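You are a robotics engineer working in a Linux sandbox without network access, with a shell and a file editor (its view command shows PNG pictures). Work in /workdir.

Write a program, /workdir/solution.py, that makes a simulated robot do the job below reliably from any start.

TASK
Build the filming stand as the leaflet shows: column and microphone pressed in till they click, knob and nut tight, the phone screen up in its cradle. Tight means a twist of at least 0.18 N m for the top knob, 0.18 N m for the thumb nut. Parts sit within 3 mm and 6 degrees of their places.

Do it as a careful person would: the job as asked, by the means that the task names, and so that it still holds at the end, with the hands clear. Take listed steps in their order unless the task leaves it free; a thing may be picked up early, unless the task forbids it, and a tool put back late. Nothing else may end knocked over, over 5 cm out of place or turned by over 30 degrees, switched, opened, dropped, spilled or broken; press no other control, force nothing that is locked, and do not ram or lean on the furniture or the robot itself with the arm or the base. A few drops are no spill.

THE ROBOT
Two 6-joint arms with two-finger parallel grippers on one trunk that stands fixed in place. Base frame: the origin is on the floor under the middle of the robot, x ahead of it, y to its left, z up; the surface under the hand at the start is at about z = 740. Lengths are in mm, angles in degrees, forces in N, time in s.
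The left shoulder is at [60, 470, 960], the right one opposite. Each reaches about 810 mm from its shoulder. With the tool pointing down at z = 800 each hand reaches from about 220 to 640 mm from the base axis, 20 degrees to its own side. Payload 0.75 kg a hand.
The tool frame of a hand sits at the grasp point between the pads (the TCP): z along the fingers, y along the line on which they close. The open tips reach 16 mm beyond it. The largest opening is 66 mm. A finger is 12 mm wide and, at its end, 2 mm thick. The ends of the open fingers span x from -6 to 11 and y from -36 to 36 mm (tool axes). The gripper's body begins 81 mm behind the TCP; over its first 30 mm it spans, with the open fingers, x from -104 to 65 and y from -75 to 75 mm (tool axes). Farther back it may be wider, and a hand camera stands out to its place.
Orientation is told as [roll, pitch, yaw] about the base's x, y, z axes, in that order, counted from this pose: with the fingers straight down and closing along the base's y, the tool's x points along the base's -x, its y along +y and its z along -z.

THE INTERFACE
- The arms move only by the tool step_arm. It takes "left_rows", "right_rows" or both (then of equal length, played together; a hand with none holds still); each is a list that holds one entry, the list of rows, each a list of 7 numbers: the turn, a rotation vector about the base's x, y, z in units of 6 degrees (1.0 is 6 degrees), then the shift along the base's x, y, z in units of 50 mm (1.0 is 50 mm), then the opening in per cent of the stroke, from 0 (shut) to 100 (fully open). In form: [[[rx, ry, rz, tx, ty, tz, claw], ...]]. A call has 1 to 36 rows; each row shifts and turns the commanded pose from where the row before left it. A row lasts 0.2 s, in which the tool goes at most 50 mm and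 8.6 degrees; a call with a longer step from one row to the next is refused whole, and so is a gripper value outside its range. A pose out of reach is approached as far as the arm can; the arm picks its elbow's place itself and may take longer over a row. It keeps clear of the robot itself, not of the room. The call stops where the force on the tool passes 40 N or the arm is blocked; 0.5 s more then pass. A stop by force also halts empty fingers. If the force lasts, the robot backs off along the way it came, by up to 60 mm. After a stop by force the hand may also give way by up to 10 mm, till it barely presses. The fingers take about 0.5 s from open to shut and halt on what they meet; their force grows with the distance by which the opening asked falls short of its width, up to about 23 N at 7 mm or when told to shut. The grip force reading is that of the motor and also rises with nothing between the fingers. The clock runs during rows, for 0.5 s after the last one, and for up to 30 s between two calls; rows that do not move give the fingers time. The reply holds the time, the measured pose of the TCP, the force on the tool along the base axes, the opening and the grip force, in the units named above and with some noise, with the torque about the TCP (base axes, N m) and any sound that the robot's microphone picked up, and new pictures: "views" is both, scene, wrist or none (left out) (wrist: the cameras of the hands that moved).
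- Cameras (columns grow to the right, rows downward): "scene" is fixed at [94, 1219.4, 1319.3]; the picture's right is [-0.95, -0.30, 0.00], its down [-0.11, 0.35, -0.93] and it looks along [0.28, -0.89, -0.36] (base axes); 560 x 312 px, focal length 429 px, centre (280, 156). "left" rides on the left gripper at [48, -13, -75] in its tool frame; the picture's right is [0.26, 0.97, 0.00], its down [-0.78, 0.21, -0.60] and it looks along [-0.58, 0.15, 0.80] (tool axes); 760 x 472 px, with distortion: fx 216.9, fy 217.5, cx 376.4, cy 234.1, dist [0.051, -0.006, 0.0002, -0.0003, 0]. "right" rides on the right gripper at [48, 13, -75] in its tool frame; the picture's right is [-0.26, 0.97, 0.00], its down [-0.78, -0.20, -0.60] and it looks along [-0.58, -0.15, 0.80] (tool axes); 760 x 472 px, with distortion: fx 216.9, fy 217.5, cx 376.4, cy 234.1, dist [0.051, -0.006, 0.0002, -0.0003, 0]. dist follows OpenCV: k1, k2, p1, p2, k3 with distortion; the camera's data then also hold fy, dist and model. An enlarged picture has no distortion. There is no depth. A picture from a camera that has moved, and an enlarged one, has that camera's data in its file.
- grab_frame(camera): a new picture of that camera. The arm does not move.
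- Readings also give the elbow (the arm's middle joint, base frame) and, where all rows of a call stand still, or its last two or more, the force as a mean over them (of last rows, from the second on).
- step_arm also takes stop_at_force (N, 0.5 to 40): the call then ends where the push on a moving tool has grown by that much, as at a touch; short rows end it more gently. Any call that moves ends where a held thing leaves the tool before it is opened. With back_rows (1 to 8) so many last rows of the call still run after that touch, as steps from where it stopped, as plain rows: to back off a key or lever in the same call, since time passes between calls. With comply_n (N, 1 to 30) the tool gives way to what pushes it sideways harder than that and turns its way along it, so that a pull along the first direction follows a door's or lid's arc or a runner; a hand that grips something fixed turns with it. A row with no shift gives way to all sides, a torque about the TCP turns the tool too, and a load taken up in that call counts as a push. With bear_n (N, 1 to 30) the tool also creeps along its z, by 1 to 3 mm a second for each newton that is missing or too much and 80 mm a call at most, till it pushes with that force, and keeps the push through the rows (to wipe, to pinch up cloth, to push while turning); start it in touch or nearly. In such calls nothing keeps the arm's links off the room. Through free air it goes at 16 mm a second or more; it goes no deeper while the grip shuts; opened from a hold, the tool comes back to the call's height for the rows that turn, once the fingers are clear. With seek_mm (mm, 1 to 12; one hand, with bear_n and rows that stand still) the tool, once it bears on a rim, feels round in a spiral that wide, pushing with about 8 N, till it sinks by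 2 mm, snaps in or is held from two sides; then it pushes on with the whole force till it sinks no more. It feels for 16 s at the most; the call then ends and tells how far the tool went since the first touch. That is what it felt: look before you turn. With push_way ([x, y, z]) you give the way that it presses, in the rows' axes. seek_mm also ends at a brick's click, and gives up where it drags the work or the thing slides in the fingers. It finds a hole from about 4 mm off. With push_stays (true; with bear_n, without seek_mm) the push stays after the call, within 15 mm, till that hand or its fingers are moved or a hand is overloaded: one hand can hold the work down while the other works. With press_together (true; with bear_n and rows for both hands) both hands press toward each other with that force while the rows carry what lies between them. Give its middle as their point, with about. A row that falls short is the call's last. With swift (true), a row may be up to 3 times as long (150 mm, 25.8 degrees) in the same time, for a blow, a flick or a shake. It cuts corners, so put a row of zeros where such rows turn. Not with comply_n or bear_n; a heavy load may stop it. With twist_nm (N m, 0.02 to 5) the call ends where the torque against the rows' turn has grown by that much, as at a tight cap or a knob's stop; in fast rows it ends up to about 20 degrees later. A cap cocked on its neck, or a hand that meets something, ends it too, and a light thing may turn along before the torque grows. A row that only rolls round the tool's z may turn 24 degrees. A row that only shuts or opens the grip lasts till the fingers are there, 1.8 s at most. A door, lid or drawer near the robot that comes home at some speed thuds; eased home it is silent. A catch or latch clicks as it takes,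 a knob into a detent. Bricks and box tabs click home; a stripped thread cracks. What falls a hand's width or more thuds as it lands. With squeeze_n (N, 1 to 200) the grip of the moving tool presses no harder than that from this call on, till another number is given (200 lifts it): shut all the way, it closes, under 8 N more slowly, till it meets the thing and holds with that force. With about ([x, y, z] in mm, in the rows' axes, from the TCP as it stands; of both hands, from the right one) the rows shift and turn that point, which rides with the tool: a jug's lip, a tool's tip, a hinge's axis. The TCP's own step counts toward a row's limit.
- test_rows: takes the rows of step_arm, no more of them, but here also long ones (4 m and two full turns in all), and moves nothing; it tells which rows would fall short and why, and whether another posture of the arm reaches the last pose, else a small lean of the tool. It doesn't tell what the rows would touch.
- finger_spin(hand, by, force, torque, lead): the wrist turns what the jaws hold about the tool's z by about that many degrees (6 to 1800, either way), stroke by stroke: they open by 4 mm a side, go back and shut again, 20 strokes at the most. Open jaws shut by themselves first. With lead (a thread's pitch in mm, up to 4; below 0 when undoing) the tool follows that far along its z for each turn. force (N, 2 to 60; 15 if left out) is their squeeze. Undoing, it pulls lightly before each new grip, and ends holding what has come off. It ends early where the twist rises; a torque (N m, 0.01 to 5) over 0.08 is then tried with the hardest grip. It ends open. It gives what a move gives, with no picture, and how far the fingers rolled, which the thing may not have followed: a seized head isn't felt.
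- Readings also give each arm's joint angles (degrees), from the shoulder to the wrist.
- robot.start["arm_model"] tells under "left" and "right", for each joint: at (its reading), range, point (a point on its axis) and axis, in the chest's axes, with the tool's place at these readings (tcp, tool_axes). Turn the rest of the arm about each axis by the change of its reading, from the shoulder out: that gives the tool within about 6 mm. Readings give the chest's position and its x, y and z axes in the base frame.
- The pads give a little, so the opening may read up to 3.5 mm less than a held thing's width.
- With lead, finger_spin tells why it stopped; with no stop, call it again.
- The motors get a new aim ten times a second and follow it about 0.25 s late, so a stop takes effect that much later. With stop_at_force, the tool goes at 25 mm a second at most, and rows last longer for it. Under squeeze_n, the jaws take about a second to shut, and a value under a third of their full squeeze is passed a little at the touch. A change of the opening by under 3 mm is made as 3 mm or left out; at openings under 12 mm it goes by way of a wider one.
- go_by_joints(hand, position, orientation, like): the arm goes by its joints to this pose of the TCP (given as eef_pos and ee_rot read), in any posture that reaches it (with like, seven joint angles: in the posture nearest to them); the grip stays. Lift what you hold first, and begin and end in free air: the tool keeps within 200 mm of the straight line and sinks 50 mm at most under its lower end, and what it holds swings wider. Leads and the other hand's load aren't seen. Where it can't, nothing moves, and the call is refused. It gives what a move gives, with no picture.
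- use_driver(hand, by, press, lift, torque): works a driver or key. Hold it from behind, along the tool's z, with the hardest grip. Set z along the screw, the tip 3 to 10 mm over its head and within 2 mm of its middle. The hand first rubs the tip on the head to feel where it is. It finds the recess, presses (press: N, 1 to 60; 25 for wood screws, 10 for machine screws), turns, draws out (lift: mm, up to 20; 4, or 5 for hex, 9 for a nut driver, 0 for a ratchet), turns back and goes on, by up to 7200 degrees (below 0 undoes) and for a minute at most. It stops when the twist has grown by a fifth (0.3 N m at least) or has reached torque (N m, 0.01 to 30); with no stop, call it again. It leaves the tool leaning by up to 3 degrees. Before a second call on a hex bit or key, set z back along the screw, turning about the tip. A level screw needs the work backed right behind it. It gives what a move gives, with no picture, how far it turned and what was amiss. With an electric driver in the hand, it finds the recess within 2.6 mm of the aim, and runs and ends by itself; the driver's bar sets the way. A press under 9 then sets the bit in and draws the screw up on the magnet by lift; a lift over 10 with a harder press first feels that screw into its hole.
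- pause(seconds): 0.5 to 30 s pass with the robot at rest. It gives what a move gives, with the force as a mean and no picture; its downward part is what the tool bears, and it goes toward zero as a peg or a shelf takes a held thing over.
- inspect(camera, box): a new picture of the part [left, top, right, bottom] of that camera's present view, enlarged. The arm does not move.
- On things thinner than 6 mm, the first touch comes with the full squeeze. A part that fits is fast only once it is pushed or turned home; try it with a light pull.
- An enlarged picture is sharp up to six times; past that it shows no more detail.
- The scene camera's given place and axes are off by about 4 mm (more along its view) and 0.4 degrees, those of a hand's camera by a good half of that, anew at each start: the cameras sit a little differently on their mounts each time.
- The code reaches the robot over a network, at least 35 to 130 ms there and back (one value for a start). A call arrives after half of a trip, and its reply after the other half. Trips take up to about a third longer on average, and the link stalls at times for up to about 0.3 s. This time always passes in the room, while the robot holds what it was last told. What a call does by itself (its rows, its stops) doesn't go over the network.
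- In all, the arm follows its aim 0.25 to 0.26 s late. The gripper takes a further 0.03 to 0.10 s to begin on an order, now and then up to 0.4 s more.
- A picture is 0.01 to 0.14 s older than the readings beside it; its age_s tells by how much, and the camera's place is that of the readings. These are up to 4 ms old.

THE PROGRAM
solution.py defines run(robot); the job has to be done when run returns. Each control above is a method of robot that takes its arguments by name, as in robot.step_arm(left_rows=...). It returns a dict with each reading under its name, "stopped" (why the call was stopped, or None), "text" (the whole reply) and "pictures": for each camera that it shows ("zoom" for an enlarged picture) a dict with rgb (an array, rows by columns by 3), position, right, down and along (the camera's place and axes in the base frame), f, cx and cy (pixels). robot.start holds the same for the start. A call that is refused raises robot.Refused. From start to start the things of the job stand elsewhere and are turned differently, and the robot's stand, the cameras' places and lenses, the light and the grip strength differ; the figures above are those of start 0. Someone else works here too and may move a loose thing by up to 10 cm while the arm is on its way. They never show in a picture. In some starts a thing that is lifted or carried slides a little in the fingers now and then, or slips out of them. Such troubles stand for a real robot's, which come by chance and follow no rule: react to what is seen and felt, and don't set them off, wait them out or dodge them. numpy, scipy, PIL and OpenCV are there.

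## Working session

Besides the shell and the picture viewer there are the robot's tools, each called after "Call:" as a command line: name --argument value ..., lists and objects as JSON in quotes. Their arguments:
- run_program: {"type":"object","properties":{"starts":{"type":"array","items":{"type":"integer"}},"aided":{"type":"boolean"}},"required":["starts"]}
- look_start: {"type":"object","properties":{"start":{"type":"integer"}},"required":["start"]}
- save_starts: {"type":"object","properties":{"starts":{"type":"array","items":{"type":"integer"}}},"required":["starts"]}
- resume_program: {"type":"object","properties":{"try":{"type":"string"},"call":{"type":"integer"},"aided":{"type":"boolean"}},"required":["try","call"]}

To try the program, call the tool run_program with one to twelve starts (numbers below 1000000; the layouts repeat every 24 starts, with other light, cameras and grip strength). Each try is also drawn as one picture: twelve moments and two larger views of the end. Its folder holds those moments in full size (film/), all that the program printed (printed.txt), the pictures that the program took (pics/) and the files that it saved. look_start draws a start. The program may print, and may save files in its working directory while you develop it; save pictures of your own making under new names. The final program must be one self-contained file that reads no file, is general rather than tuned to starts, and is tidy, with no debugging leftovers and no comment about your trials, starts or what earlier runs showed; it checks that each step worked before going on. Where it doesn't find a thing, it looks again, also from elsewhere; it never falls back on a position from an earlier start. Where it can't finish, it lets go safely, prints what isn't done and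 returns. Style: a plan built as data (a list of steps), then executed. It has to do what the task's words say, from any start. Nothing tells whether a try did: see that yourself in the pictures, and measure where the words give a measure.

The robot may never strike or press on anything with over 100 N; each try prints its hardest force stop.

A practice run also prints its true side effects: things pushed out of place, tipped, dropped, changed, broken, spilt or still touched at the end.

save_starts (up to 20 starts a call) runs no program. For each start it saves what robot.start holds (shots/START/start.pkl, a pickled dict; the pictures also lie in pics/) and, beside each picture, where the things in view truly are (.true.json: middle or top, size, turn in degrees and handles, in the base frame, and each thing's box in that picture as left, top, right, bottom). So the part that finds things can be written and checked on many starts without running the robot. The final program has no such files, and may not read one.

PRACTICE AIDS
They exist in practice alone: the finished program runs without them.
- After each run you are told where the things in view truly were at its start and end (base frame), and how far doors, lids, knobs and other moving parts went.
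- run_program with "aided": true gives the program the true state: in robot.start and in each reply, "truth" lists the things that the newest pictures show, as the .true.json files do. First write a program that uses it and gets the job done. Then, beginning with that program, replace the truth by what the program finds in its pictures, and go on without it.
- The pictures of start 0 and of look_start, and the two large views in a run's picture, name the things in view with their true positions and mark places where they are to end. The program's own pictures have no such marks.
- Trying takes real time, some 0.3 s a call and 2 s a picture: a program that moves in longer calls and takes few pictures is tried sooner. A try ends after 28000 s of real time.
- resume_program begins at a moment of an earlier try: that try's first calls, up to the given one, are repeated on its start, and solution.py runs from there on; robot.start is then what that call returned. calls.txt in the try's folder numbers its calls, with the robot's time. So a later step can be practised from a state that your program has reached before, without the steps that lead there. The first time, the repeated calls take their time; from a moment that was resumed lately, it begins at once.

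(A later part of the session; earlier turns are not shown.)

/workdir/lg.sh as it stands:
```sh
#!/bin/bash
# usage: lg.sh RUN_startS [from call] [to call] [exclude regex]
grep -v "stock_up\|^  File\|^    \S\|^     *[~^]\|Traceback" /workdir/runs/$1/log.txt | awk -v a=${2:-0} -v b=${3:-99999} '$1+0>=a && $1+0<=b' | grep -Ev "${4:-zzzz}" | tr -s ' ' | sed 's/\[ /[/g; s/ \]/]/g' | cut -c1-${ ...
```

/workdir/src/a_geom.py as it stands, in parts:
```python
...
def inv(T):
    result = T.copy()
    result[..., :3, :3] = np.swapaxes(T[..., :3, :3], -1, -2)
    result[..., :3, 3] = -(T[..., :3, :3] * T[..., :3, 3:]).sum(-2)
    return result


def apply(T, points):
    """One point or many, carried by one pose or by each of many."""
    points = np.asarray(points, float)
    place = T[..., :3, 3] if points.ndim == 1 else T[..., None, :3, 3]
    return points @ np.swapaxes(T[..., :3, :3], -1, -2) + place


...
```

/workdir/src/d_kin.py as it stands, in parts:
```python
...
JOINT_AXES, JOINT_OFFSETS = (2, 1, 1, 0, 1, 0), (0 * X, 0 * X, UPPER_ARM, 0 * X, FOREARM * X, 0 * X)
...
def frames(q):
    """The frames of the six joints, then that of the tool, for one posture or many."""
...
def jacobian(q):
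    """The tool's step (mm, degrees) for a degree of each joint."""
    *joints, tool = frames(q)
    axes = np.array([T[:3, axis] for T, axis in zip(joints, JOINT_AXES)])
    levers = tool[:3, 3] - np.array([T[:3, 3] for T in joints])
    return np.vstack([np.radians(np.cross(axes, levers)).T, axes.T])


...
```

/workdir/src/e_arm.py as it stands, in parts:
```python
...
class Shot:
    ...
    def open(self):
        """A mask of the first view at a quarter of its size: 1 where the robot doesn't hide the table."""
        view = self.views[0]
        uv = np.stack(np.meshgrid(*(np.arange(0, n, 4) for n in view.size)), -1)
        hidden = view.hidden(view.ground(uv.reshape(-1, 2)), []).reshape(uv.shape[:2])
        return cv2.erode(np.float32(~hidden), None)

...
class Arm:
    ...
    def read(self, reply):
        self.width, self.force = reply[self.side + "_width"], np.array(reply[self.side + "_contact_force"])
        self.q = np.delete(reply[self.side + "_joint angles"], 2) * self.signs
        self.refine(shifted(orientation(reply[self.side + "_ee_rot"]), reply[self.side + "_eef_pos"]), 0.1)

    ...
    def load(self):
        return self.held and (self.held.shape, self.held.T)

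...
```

```bash
cd /workdir && ./lg.sh 027_start4 | cut -c1-140 | head -125; python3 - <<'E'
import pickle,numpy as np
np.set_printoptions(precision=1,suppress=True,linewidth=200)
for r in ('027_start4','027_start13'):
    f=open(f'/workdir/runs/{r}/sends.pkl','rb'); R=[]
    try:
        while 1: R.append(pickle.load(f))
    except EOFError: pass
    x=R[-1]; print(len(R),x['tag'],x['aim0'],x['aims'][-1],x['q'],len(x['aims']),x['force'])
E
```

```text
 7 13 ext a [-0.22 -2.44 0.32 0.36 -0.5 -0.22] [0.03 1.7 -25.02] [0.04 0.22 -0.5 -0.08 0.28 0.12]
 10 18 ext a [-0.17 -2.34 0.23 0.51 -0.48 -0.21] [0.54 0.8 -24.72] [-0.01 0.1 -0.11 -0. 0.04 -0.]
 12 21 ext a [-0.21 -2.52 0.62 0.43 -0.61 -0.16] [0.64 1.7 -24.22] 
 14 23 ext a [-0.21 -2.39 0.19 0.5 -0.57 -0.13] [-0.07 0.9 -25.62] 
 16 26 ext a [-0.1 -2.46 0.22 0.3 -0.48 -0.06] [0.64 0.8 -25.82] 
 18 28 ext a [-0.1 -2.17 -0.28 0.43 -0.39 0.05] [0.04 -0.3 -26.02] 
 21 35 ext b [-0.11 -2.13 0.03 0.26 -0.4 -0.19] [0.14 0.7 -23.42] [-0.01 0.02 0.07 0. -0.03 -0.02]
 24 41 ext b [-0.22 -2.64 1.13 0.42 -0.92 -0.61] [0.73 2.09 -22.53] [0.01 0.07 -0.09 -0. 0.02 0.01]
 26 44 ext b [-0.08 -2.76 0.84 0.18 -0.61 0.] [1.53 1.8 -25.22] 
 28 48 ext b [-0.22 -2.25 -0.2 0.49 -0.04 -0.26] [0.44 1.3 -25.92] 
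 30 52 ext b [-0.08 -2.55 0.28 0.22 -0.28 -0.11] [1.34 1.3 -26.22] 
 32 55 ext b [-0.05 -2.92 1.1 0.47 -0.73 -0.33] [2.63 1.1 -25.53] 
 35 61 ext c [-0.08 -3.04 1.1 0.31 -0.74 0.09] [2.14 1.7 -26.72] [0.02 0.11 -0.12 -0.04 0.05 0.02]
 38 66 ext c [-0.05 -3.27 1.5 0.46 -1.17 0.11] [2.43 1. -27.32] [0.01 0.08 -0.08 -0.01 0.01 0.03]
 40 69 ext c [-0.2 -2.8 0.9 0.45 -0.59 -0.37] [1.43 2.2 -25.42] 
 42 72 ext c [-0.03 -3.25 1.54 0.4 -1.02 -0.04] [2.93 1.3 -26.62] 
 44 75 ext c [-0.11 -2.94 1.28 0.57 -0.98 -0.25] [2.13 1.1 -25.02] 
 46 77 ext c [0.1 -2.49 0.27 0.08 -0.32 0.27] [2.23 0.1 -25.52] 
 49 83 ext d [-0.05 -2.9 1.11 0.51 -0.77 -0.25] [2.64 0.9 -25.32] [0.01 0.09 -0.11 -0.04 0.06 0.02]
 52 89 ext d [-0.11 -2.55 0.47 0.5 -0.59 -0.06] [1.23 0.6 -25.52] [0.02 0.12 -0.16 -0.04 0.08 0.03]
 54 93 ext d [-0.12 -2.83 1. 0.41 -0.82 -0.18] [1.54 1.4 -25.32] 
 56 96 ext d [-0.05 -2.65 0.73 0.24 -0.72 0.01] [1.33 1. -24.82] 
 58 100 ext d [-0.02 -3.02 1.79 0.43 -1.16 -0.14] [3.04 1.2 -22.72] 
 60 103 ext d [-0.03 -2.88 0.82 0.44 -0.54 -0.07] [2.64 0.9 -26.72] 
 61 104 ext h -1 [0.06 -2.88 0.61 0.12 -0.69 0.03] [38.84 42.58 40.19 12.68 75.49 -31.23]
 62 105 ext h -1 [-0.04 -2.73 0.56 0.16 -0.71 -0.06] [38.84 42.13 40.04 12.44 75.31 -31.34]
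 63 106 ext h -1 [-0.11 -3.01 0.47 0.07 -0.95 -0.12] [38.81 42.11 39.93 12.33 75.35 -31.48]
 64 107 ext h -1 [-0.12 -3.18 0.67 0.05 -1.05 -0.04] [38.72 41.98 39.53 12.15 75.25 -31.76]
 65 108 ext h -1 [-0.09 -2.97 0.54 0.02 -0.97 0.05] [38.59 41.47 39.46 11.98 74.97 -32.05]
 66 109 ext h -1 [-0.15 -2.45 0.12 -0.14 -0.42 0.23] [38.55 40.65 39.68 11.94 74.22 -32.43]
 67 110 ext h -1 [-0.02 -2.21 -0.4 -0.16 0.12 0.01] [38.32 40.11 40. 11.76 73.48 -32.41]
 68 111 ext h -1 [-0.13 -2.6 0.66 0.11 -0.93 -0.13] [38.33 40.2 38.74 11.29 74.33 -32.47]
 69 112 ext h -1 [-0.1 -2.64 0.32 -0.03 -0.73 0.04] [38.2 39.94 38.88 11.23 73.93 -32.84]
 70 113 ext h -1 [0.01 -2.91 0.83 -0.27 -1.05 0.11] [37.99 39.91 38.17 11.27 74.05 -33.11]
 71 114 ext h -1 [0.12 -2.89 0.63 -0.49 -1.08 0.26] [37.78 39.59 38.17 11.29 73.88 -33.46]
 72 115 ext h -1 [0. -2.42 0.28 0.35 -0.42 0.07] [37.8 38.82 38.32 10.25 73.02 -33.47]
 73 116 ext h 1 [0.1 -2.08 0.34 0.26 -0.66 0.16] [37.8 38.78 38.46 10.54 73.46 -33.36]
 74 117 ext h 1 [0.21 -1.69 -0.25 0.11 -0.12 0.34] [37.79 38.69 39.25 10.89 73.12 -33.34]
 75 118 ext h 1 [0.06 -1.4 0.19 0.3 -0.58 0.13] [38.04 38.7 39.01 10.9 73.78 -32.93]
 76 119 ext h 1 [0.11 -1.1 0.13 0.45 -0.23 0.28] [38.09 38.7 39.27 10.95 73.63 -32.88]
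 77 120 ext h 1 [0.18 -0.82 -0.6 0.16 0.15 0.29] [38.12 38.72 40.2 11.44 73.45 -32.69]
 78 121 ext h 1 [0.09 -0.95 -0.05 0.41 -0.32 0.05] [38.31 39.15 39.85 11.39 74.12 -32.25]
 79 122 ext h 1 [0.2 -1.09 0.16 0.35 -0.42 0.36] [38.3 39.59 39.84 11.65 74.42 -32.36]
 80 123 ext h 1 [0.28 -0.87 0.41 0.51 -0.29 0.38] [38.32 39.67 39.79 11.69 74.49 -32.18]
 81 124 ext h 1 [0.22 -0.96 0.44 0.35 -0.32 0.25] [38.48 40.06 39.96 12.05 74.72 -31.85]
 82 125 ext h 1 [0.35 -0.85 0.4 0.14 -0.23 0.49] [38.45 40.25 40.2 12.46 74.83 -31.89]
 83 126 ext h 1 [0.47 -0.97 0.69 0.24 -0.42 0.54] [38.43 40.67 40.11 12.56 75.22 -31.74]
 84 127 ext h 1 [0.29 -0.87 0.54 0.46 -0.47 0.28] [38.71 40.87 40.46 12.54 75.47 -31.28]
 88 138 mid a [-0.17 -1.09 1.05 0.61 -0.39 -0.31] [0.78 2.4 -6.01] [-0.02 0.05 -0.16 0.03 0.11 -0.07]
 91 143 mid a [0.03 -0.48 0.13 0.33 -0.48 0.4] [-0.92 -0.3 -5.01] [0.01 -0.05 -0.12 -0.05 0.05 0.04]
 93 146 mid a [0.01 -0.77 0.23 0.41 -0.24 0.17] [0.18 -0.1 -7.51] 
 95 148 mid a [0.07 -0.71 0.39 0.13 -0.34 0.37] [0.68 0.1 -5.21] 
 97 151 mid a [-0.09 -0.49 0.06 0.32 -0.38 0.25] [-1.62 0.5 -5.61] 
 99 153 mid a [0.04 -0.29 -0.27 0.21 -0.27 0.46] [-1.31 -0.9 -5.41] 
 102 160 mid b [-0.09 -0.83 0.49 0.41 -0.61 0.06] [-1.12 1.2 -6.51] [0. 0. -0.12 -0.03 0.09 0.]
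 105 166 mid b [-0.02 -0.9 0.69 0.34 -0.52 0.08] [0.38 1. -5.71] [0.04 0.01 -0.1 0.08 0.06 -0.04]
 107 169 mid b [-0.09 -0.68 0.45 0.61 -0.5 -0.26] [-0.92 0.8 -5.71] 
 109 173 mid b [-0.12 -0.81 0.82 0.76 -0.65 -0.65] [-0.52 1.4 -5.01] 
 111 177 mid b [-0.11 -0.63 0.35 0.4 -0.18 -0.03] [-0.21 1. -5.31] 
 113 180 mid b [-0.08 -0.49 0.42 0.58 -0.35 -0.23] [-0.42 0.6 -3.8] 
 116 186 mid c [-0.16 -0.73 0.87 1.06 -0.32 -0.75] [0.49 1.3 -4.51] [0.04 -0.09 -0.05 -0.04 0.01 0.03]
 119 191 mid c [0.03 -1. 1.08 0.74 -0.71 -0.69] [1.18 0.7 -5.2] [-0. -0.02 -0.12 0.03 0.04 -0.01]
 121 194 mid c [-0.27 -1.07 0.74 0.62 -0.17 -0.07] [-0.12 2.7 -7.91] 
 123 197 mid c [-0.15 -1.09 1.41 1. -0.57 -1.03] [1.29 2.3 -4.61] 
 125 200 mid c [-0.22 -0.92 0.98 0.7 -0.38 -0.76] [0.18 2.5 -4.91] 
 127 202 mid c [-0.03 -0.47 0.41 0.31 -0.35 -0.07] [-0.11 0.6 -3.01] 
 130 208 mid d [-0.14 -0.96 0.92 0.57 -0.18 -0.47] [1.28 2. -5.41] [0.01 -0.02 -0.1 -0.04 -0. 0.01]
 133 214 mid d [-0.21 -1.11 1.11 0.63 -0.37 -0.38] [0.68 2.8 -5.91] [-0.03 -0.01 -0.12 0.03 0.05 -0.02]
 135 218 mid d [-0.23 -0.87 0.72 0.74 -0.2 -0.46] [-0.02 2.1 -6.21] 
 137 221 mid d [-0.03 -0.82 0.81 0.57 -0.44 -0.27] [0.88 0.9 -4.71] 
 139 225 mid d [-0.17 -1.09 0.89 0.36 -0.38 -0.26] [0.38 2.5 -6.51] 
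 141 228 mid d [-0.1 -0.43 -0.05 0.46 -0.14 -0.21] [-1.22 0.2 -6.01] 
 142 229 mid h -1 [-0.13 -0.73 -0.26 0.39 -0.16 -0.47] [29.03 35.43 71.06 63.41 53.96 87.27]
 143 230 mid h -1 [0.06 -1.07 -0.24 0.33 -0.26 -0.43] [28.74 35.47 70.84 63.27 53.86 87.03]
 144 231 mid h -1 [0.14 -1.37 -0.13 0.22 -0.43 -0.24] [28.56 35.47 70.53 63.18 53.83 86.64]
 145 232 mid h -1 [0.07 -1.66 0.09 0.25 -0.39 -0.34] [28.53 35.46 70.11 62.95 53.59 86.54]
 146 233 mid h -1 [0.14 -1.95 0.1 0.33 -0.53 -0.47] [28.36 35.45 69.9 62.67 53.53 86.47]
 147 234 mid h -1 [0.03 -2.23 -0.03 0.27 -0.42 -0.37] [28.37 35.43 69.83 62.53 53.22 86.17]
 148 235 mid h -1 [-0.04 -2.32 -0.15 0.34 -0.25 -0.33] [28.34 35.22 69.75 62.26 52.85 85.93]
 149 236 mid h -1 [-0.12 -2.29 -0.29 0.35 -0.24 -0.48] [28.32 34.89 69.69 62.05 52.64 85.88]
 150 237 mid h -1 [0.01 -2.37 -0.24 0.31 -0.43 -0.31] [28.09 34.67 69.44 61.89 52.63 85.51]
 151 238 mid h -1 [-0.04 -2.38 -0.32 0.34 -0.25 -0.62] [28.04 34.38 69.32 61.66 52.25 85.62]
 152 239 mid h -1 [0.11 -2.62 0.13 0.37 -0.56 -0.34] [27.79 34.32 68.67 61.43 52.36 85.14]
 153 240 mid h -1 [-0.02 -2.52 0.02 0.44 -0.41 -0.73] [27.82 33.92 68.58 61.16 52.01 85.33]
 154 241 mid h 1 [0.08 -2.16 0.21 0.59 -0.11 -0.47] [27.82 33.86 68.59 61.21 51.91 85.27]
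 155 242 mid h 1 [0.14 -1.84 0.39 0.68 0.1 -0.64] [27.86 33.84 68.61 61.32 51.9 85.64]
 156 243 mid h 1 [0.17 -1.51 0.54 0.64 0.06 -0.47] [27.93 33.81 68.66 61.56 52.14 85.67]
 157 244 mid h 1 [0.16 -1.2 0.64 0.67 0.19 -0.15] [28.04 33.8 68.76 61.73 52.21 85.55]
 158 245 mid h 1 [0.29 -0.94 0.86 0.58 -0.23 -0.23] [28.01 33.84 68.74 62.02 52.83 85.83]
 159 246 mid h 1 [0.17 -0.75 0.46 0.64 0.03 -0.15] [28.23 33.95 69.34 62.16 52.77 85.95]
 160 247 mid h 1 [0.24 -0.94 0.64 0.28 -0.1 -0.29] [28.26 34.44 69.36 62.72 53.1 86.29]
 161 248 mid h 1 [0.29 -1.01 0.8 0.49 -0.22 -0.12] [28.31 34.81 69.4 62.71 53.42 86.32]
 162 249 mid h 1 [0.03 -0.7 0.42 0.7 0.07 0.04] [28.67 34.8 69.98 62.7 53.33 86.36]
 163 250 mid h 1 [0.13 -0.94 0.57 0.48 0.01 -0.26] [28.67 35.34 70.03 63.12 53.59 86.86]
 164 251 mid h 1 [0.12 -0.97 0.71 0.71 -0.12 -0.45] [28.78 35.67 70.09 63.09 53.92 87.25]
 165 252 mid h 1 [0.07 -0.92 0.86 0.82 0.01 -0.57] [28.93 35.92 70.14 63.18 53.99 87.57]
 188 321 > the right forearm leant on something, up to 23 N
 189 322 > the right forearm leant on something, up to 39 N hardest press of base, trunk or arm so far: 32 N stops so far: 1 stopped in row 
 189 322 TROUBLE the right arm was stopped (stopped in row 3 (right hand): the arm was blocked; the commanded pose is now the measured one)
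<run_path>.Trouble: the right arm was stopped (stopped in row 3 (right hand): the arm was blocked; the commanded pose is now the measured on
 189 322 real 167.95
170 near [ -33.3   32.2   57.4   40.5   95.5 -112. ] [ -34.2   35.1   55.2   38.9   93.8 -113.6] [ -28.5   32.6   56.5   39.5   95.5 -111.9] 5 [ 3.1 -1.1  0.6]
169 far [ 35.5   3.8  42.4 -39.   66.9  16.2] [ -33.3   32.2   57.4   40.5   95.5 -112. ] [ -21.7   29.6   54.4   37.4   95.4 -107.9] 20 [0.6 0.8 1.5]
```

```bash
cd /workdir && cat > dev/grav.py <<'E'
import pickle,sys,glob
exec(open('/workdir/src/a_geom.py').read()); exec(open('/workdir/src/d_kin.py').read())
np.set_printoptions(precision=2,suppress=True,linewidth=200)
def sends(r):
    f=open(f'/workdir/runs/{r}/sends.pkl','rb'); R=[]
    try:
        while 1: R.append(pickle.load(f))
    except EOFError: return R
def levers(q):
    F=frames(q); pts=[F[2][:3,3],F[4][:3,3],F[6][:3,3],apply(F[6],X*100)]
    L=np.zeros((6,4))
    for k,(p,n) in enumerate(zip(pts,(2,4,6,6))):
        for j in range(n): L[j,k]=np.cross(p-F[j][:3,3],-Z)@F[j][:3,JOINT_AXES[j]]/1000
    return L
if __name__=='__main__':
  for r in sys.argv[1:]:
    R=sends(r); x=R[-1]; F=frames(x['q']); print('blocked: elbow',F[2][:3,3]+(60,-470,960),'wrist',F[4][:3,3]+(60,-470,960),'tool',F[6][:3,3]+(60,-470,960))
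    S=[x for x in R[:-3] if x['tag'] in('near','far','exta','mida','extc','midc')]
    Q=np.array([x['q'] for x in S]); E=np.array([x['aim']-x['q'] for x in S]); W=np.array([np.sign(x['q']-x['q0']) for x in S]); L=np.array([levers(q) for q in Q])
    ok=np.array([np.abs(x['q']-x['q0'])>.4 for x in S])
    for j in range(6):
        cols={0:[],1:[0,1,2],2:[1,2],3:[2,3],4:[2,3],5:[3]}[j]
        A=np.c_[np.ones(len(Q)),W[:,j],L[:,j,cols]][ok[:,j]]; c=np.linalg.lstsq(A,E[ok[:,j],j],rcond=None)[0]; print(j,len(A),c,'res',(A@c-E[ok[:,j],j]).std().round(2),'raw',E[:,j].std().round(2))
E
python3 dev/grav.py 027_start4 027_start13
```

```text
blocked: elbow [ 246.55 -571.46 1180.24] wrist [ 510.06 -714.77 1184.94] tool [ 555.8 -595.8 1031.2]
0 27 [0.06 0.17] res 0.17 raw 0.21
1 34 [ -2.55   0.73 -10.46   8.08  -1.9 ] res 0.35 raw 0.88
2 44 [  3.93   0.27 -15.29   2.38] res 0.48 raw 0.63
3 40 [-0.06  0.18 -6.65  2.52] res 0.29 raw 0.48
4 43 [-0.02  0.32 -4.87  1.88] res 0.31 raw 0.46
5 43 [ 0.01  0.21 -0.43] res 0.51 raw 0.54
blocked: elbow [ 246.13 -543.99 1191.26] wrist [ 523.4  -654.2  1222.55] tool [ 566.11 -541.1  1063.6 ]
0 30 [-0.05  0.09] res 0.16 raw 0.17
1 36 [-1.05  0.74 -3.09 -0.79  0.86] res 0.33 raw 0.87
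2 43 [ 0.63  0.35  1.31 -2.43] res 0.53 raw 0.6
3 43 [ 0.05 -0.03 -4.83  0.65] res 0.31 raw 0.46
4 42 [ 0.06  0.29 -2.57  1.12] res 0.24 raw 0.36
5 43 [-0.1   0.12 -1.18] res 0.47 raw 0.49
```

View /workdir/runs/027_start4/film.png

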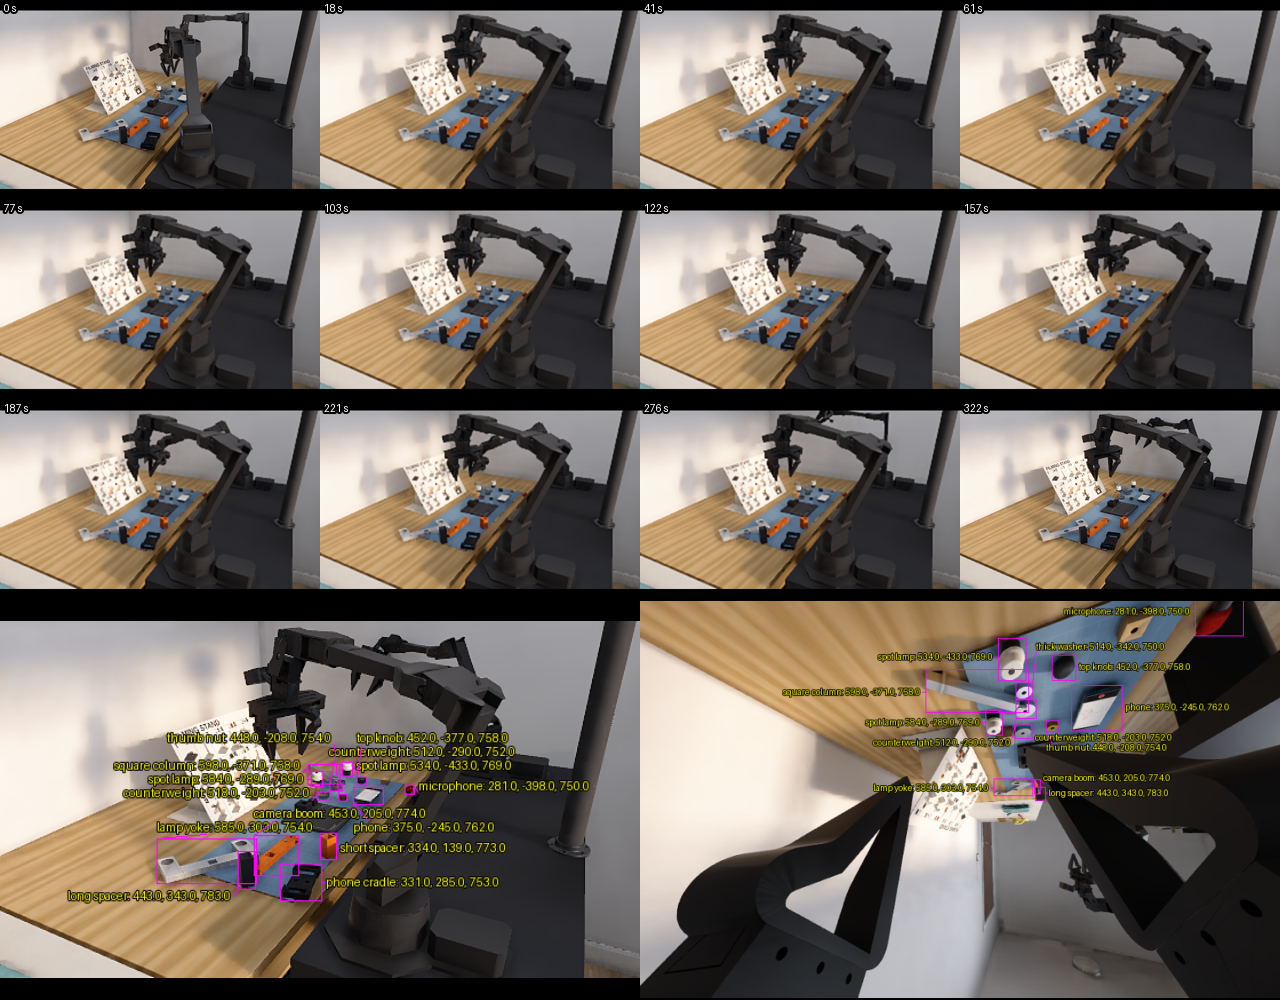

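```bash
cd /workdir && cat > dev/grav2.py <<'E'
exec(open('/workdir/dev/grav.py').read().split("if __name__")[0])
K=np.radians([70,300,260,58,45,12])
for r in sys.argv[1:]:
    R=sends(r); S=[x for i,x in enumerate(R[:-3]) if x['tag'] in('near','far') or x['tag'] in('exta','mida','extc','midc')]
    for cart in (0,1):
      rows=[]
      for x in S:
        q=x['q']; w=np.sign(q-x['q0']); ok=np.abs(q-x['q0'])>.4; Ji=np.linalg.inv(jacobian(q)); L=levers(q)
        A=np.hstack([-L/K[:,None],np.diag(w),Ji*cart]); C=Ji@np.diag([.7]*3+[.1]*3)**2@Ji.T+np.diag(np.where(ok,[.05,.12,.1,.1,.1,.1],2))**2
        rows.append((A,x['aim']-q,C,q,x['tag']))
      H=np.eye(16)*1e-3+sum(A.T@np.linalg.solve(C,A) for A,e,C,*_ in rows); g=sum(A.T@np.linalg.solve(C,e) for A,e,C,*_ in rows); c=np.linalg.solve(H,g)
      res=np.array([e-A@c for A,e,*_ in rows]); P=np.array([jacobian(q)@(e-A@c) for A,e,C,q,_ in rows if C.diagonal().max()<3.9])
      print(r,len(rows),'mass',c[:4],'band',c[4:10],'off',c[10:],'\n  res',res.std(0),'cart',P.std(0),len(P))
    if r==sys.argv[1]:
      for (A,e,C,q,t),x in list(zip(rows,res))[-30:]: print(t,q.round(),e,x,jacobian(q)@x)
E
python3 dev/grav2.py 027_start4 027_start13
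```

```text
027_start4 44 mass [25.21  3.1   1.95 -0.36] band [0.13 0.68 0.56 0.24 0.26 0.07] off [0. 0. 0. 0. 0. 0.] 
  res [0.17 0.6  0.7  0.35 0.33 0.54] cart [1.39 1.17 2.4  0.2  0.28 0.14] 27
027_start4 44 mass [16.66  5.71  2.09 -0.24] band [0.18 0.69 0.47 0.17 0.2  0.07] off [-2.11  0.1  -1.74  0.    0.16  0.01] 
  res [0.16 0.47 0.66 0.31 0.34 0.42] cart [1.   1.14 2.34 0.2  0.24 0.15] 27
mida [29. 36. 71. 64. 54. 87.] [ 0.01 -0.77  0.23  0.41 -0.24  0.17] [ 0.08  0.24 -0.44 -0.33  0.2   0.61] [ 0.05  0.95 -0.42 -0.15  0.3   0.03]
mida [29. 36. 71. 64. 54. 87.] [ 0.07 -0.71  0.39  0.13 -0.34  0.37] [ 0.14  0.3  -0.29 -0.61  0.1   0.82] [-0.44  0.76 -2.73 -0.48  0.48 -0.02]
mida [29. 35. 71. 64. 54. 87.] [-0.09 -0.49  0.06  0.32 -0.38  0.25] [-0.02  0.51 -0.62 -0.41  0.06  0.69] [ 1.85  0.35 -2.27 -0.26  0.33 -0.2 ]
mida [29. 35. 71. 64. 54. 87.] [ 0.04 -0.29 -0.27  0.21 -0.27  0.46] [ 0.11  0.7  -0.94 -0.53  0.17  0.91] [ 1.56  1.74 -2.43 -0.28  0.41 -0.06]
midc [29. 36. 70. 63. 54. 88.] [-0.16 -0.73  0.87  1.06 -0.32 -0.75] [-0.09  0.28  0.19  0.33  0.13 -0.31] [-0.27 -0.43 -3.46  0.03  0.37  0.1 ]
midc [29. 36. 70. 63. 55. 88.] [ 0.03 -1.    1.08  0.74 -0.71 -0.69] [ 0.1   0.02  0.4   0.   -0.27 -0.24] [-0.94  0.18 -2.78 -0.21  0.02 -0.  ]
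midc [29. 36. 70. 63. 54. 87.] [-0.27 -1.07  0.74  0.62 -0.17 -0.07] [-0.2  -0.06  0.06 -0.11  0.27  0.37] [ 0.35 -1.85 -0.08 -0.08  0.41 -0.13]
midc [29. 36. 70. 63. 55. 88.] [-0.15 -1.09  1.41  1.   -0.57 -1.03] [-0.08 -0.07  0.72  0.27 -0.12 -0.59] [-1.05 -1.42 -3.42 -0.12  0.13  0.05]
midc [29. 36. 70. 63. 54. 88.] [-0.22 -0.92  0.98  0.7  -0.38 -0.76] [-0.15  0.1   0.29 -0.03  0.07 -0.32] [ 0.05 -1.64 -3.08 -0.23  0.09  0.08]
midc [29. 35. 71. 64. 54. 87.] [-0.03 -0.47  0.41  0.31 -0.35 -0.07] [ 0.04  0.54 -0.27 -0.42  0.09  0.38] [ 0.36  0.26 -4.9  -0.47  0.4   0.04]
far [ 14.   4.  33. -96.  84. 123.] [ 0.38 -2.02  1.05 -0.91  0.62  0.72] [ 0.42  0.58 -0.57 -0.35  0.59 -0.15] [ 1.77  2.26 -1.73  0.24  0.16 -0.24]
near [ 15.   6.  36. -94.  87. 125.] [ 0.25 -0.87  1.08 -0.25  0.18  0.38] [-0.05  0.32 -1.23 -0.07  0.15 -0.4 ] [-2.75 -1.02  2.39  0.2  -0.49 -0.24]
near [ 15.   9.  37. -95.  86. 126.] [-0.39 -1.26  1.96 -0.6  -0.51  1.12] [-0.33 -0.02 -0.3  -0.07 -0.16  0.34] [-1.76 -2.3   1.77 -0.   -0.66 -0.23]
far [ 22.  -5. 115.   8.  45. -23.] [ 0.32 -1.36  1.12  0.38 -1.43  0.02] [ 0.03  0.08  0.66  0.13 -0.82  0.01] [-0.7  -0.03 -3.56  0.11 -0.03 -0.13]
near [ 21.  -8. 114.   6.  43. -22.] [-0.18 -1.59 -0.2   0.02 -0.73  0.19] [-0.13 -0.17  0.3   0.15 -0.1   0.  ] [-0.84 -0.98 -0.62  0.12  0.08 -0.18]
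near [ 20.  -5. 116.   4.  41. -19.] [-0.32 -0.4   0.52  0.29 -0.46 -0.29] [-0.26 -0.33  0.06  0.43  0.17 -0.47] [-0.54 -1.11  1.7   0.21 -0.05  0.01]
far [  5.   5.  79.  77.  94. -42.] [-0.35 -0.3  -0.34  1.    0.41 -0.47] [-0.21  0.27 -0.28  0.48  0.35 -0.03] [ 0.8  -1.04  1.13  0.43  0.08  0.19]
near [  5.   9.  76.  76.  96. -40.] [ 0.12 -0.91  0.42  0.17 -0.02 -0.58] [-0.1  -0.25  0.45  0.01 -0.07 -0.24] [-0.71 -0.71 -0.43  0.04 -0.06 -0.1 ]
near [  6.   6.  74.  77.  95. -43.] [ 0.34 -1.72 -0.34  0.66 -0.41 -0.36] [ 0.12  0.28 -0.33  0.15 -0.02  0.1 ] [0.91 1.01 0.32 0.14 0.06 0.1 ]
far [ -11.   -6.   74.   58.   39. -133.] [-0.03 -2.32  1.3   0.95 -0.92 -0.94] [ 0.21 -0.53  1.5   0.73 -0.42 -0.73] [-0.94  1.84 -5.1   0.26  0.31  0.17]
near [ -11.   -9.   76.   57.   40. -136.] [ 0.19 -2.06  1.11  0.09 -0.18 -0.25] [ 0.08 -0.37  0.4  -0.09 -0.1  -0.08] [-1.76  0.63 -0.1  -0.13 -0.04 -0.03]
near [  -9.  -13.   79.   58.   42. -138.] [-0.12 -1.37  0.81  1.25  0.17 -0.67] [-0.24  0.2   0.14  0.75  0.24 -0.56] [ 1.19 -0.52 -1.72  0.17  0.12  0.27]
far [ -9. -11.  92.  85.  55. 136.] [-0.08 -0.56  0.6   0.72  0.23  0.25] [-0.21 -0.34 -0.03  0.19  0.07  0.24] [-1.98 -1.03  3.12  0.28 -0.21 -0.11]
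near [-10. -14.  90.  83.  57. 139.] [-0.41 -1.35 -0.27  0.64  0.38 -0.42] [-0.18  0.18  0.04  0.46  0.25 -0.45] [ 0.65 -0.71 -0.43  0.11 -0.15  0.15]
near [ -9. -12.  88.  81.  59. 140.] [ 0.14 -0.51 -0.18  0.42  0.13 -0.21] [ 0.01 -0.31  0.1   0.23  0.01 -0.22] [-2.04  0.55  2.04  0.04 -0.4   0.08]
far [  1.  -1. 109.  84.  41.  13.] [ 0.15 -0.49  0.76  0.91 -0.18 -1.1 ] [-0.05 -0.2   0.23  0.34 -0.   -0.69] [-0.77 -0.34  0.72 -0.14 -0.42  0.05]
near [  2.  -3. 108.  86.  43.  11.] [ 0.31 -1.88  0.01  0.82  0.08 -0.76] [ 0.11 -0.22  0.42  0.26 -0.15 -0.36] [-1.36  0.5  -0.76 -0.04 -0.06 -0.02]
near [  1.  -2. 109.  85.  44.  11.] [-0.12 -0.7   0.7   0.32  0.29 -0.17] [ 0.04 -0.42  0.17  0.1   0.05  0.09] [-1.73  0.43  2.45  0.17 -0.18  0.03]
far [ 35.  -0.  40. -41.  68.  15.] [ 0.35 -1.8   2.22 -1.14 -1.41  1.51] [-0.11 -1.13  1.75 -0.49 -1.02  0.9 ] [-2.19 -2.87  1.24  0.29 -0.65 -0.2 ]
near [ 36.   2.  39. -40.  66.  14.] [ 0.29 -1.27  1.36 -0.5  -1.09  0.95] [-0.15 -0.5   0.82 -0.18 -0.25  0.45] [-0.66 -2.15 -0.35  0.18 -0.04 -0.25]
027_start13 43 mass [20.91  4.05  1.98 -0.07] band [0.11 0.69 0.54 0.14 0.2  0.06] off [0. 0. 0. 0. 0. 0.] 
  res [0.15 0.38 0.56 0.38 0.27 0.48] cart [2.04 1.49 3.12 0.21 0.37 0.16] 30
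027_start13 43 mass [13.27  6.11  2.18 -0.02] band [0.14 0.7  0.44 0.1  0.17 0.08] off [-1.67 -0.36 -1.25 -0.03  0.16 -0.  ] 
  res [0.12 0.3  0.63 0.37 0.3  0.46] cart [1.68 1.49 3.04 0.22 0.32 0.16] 30
```

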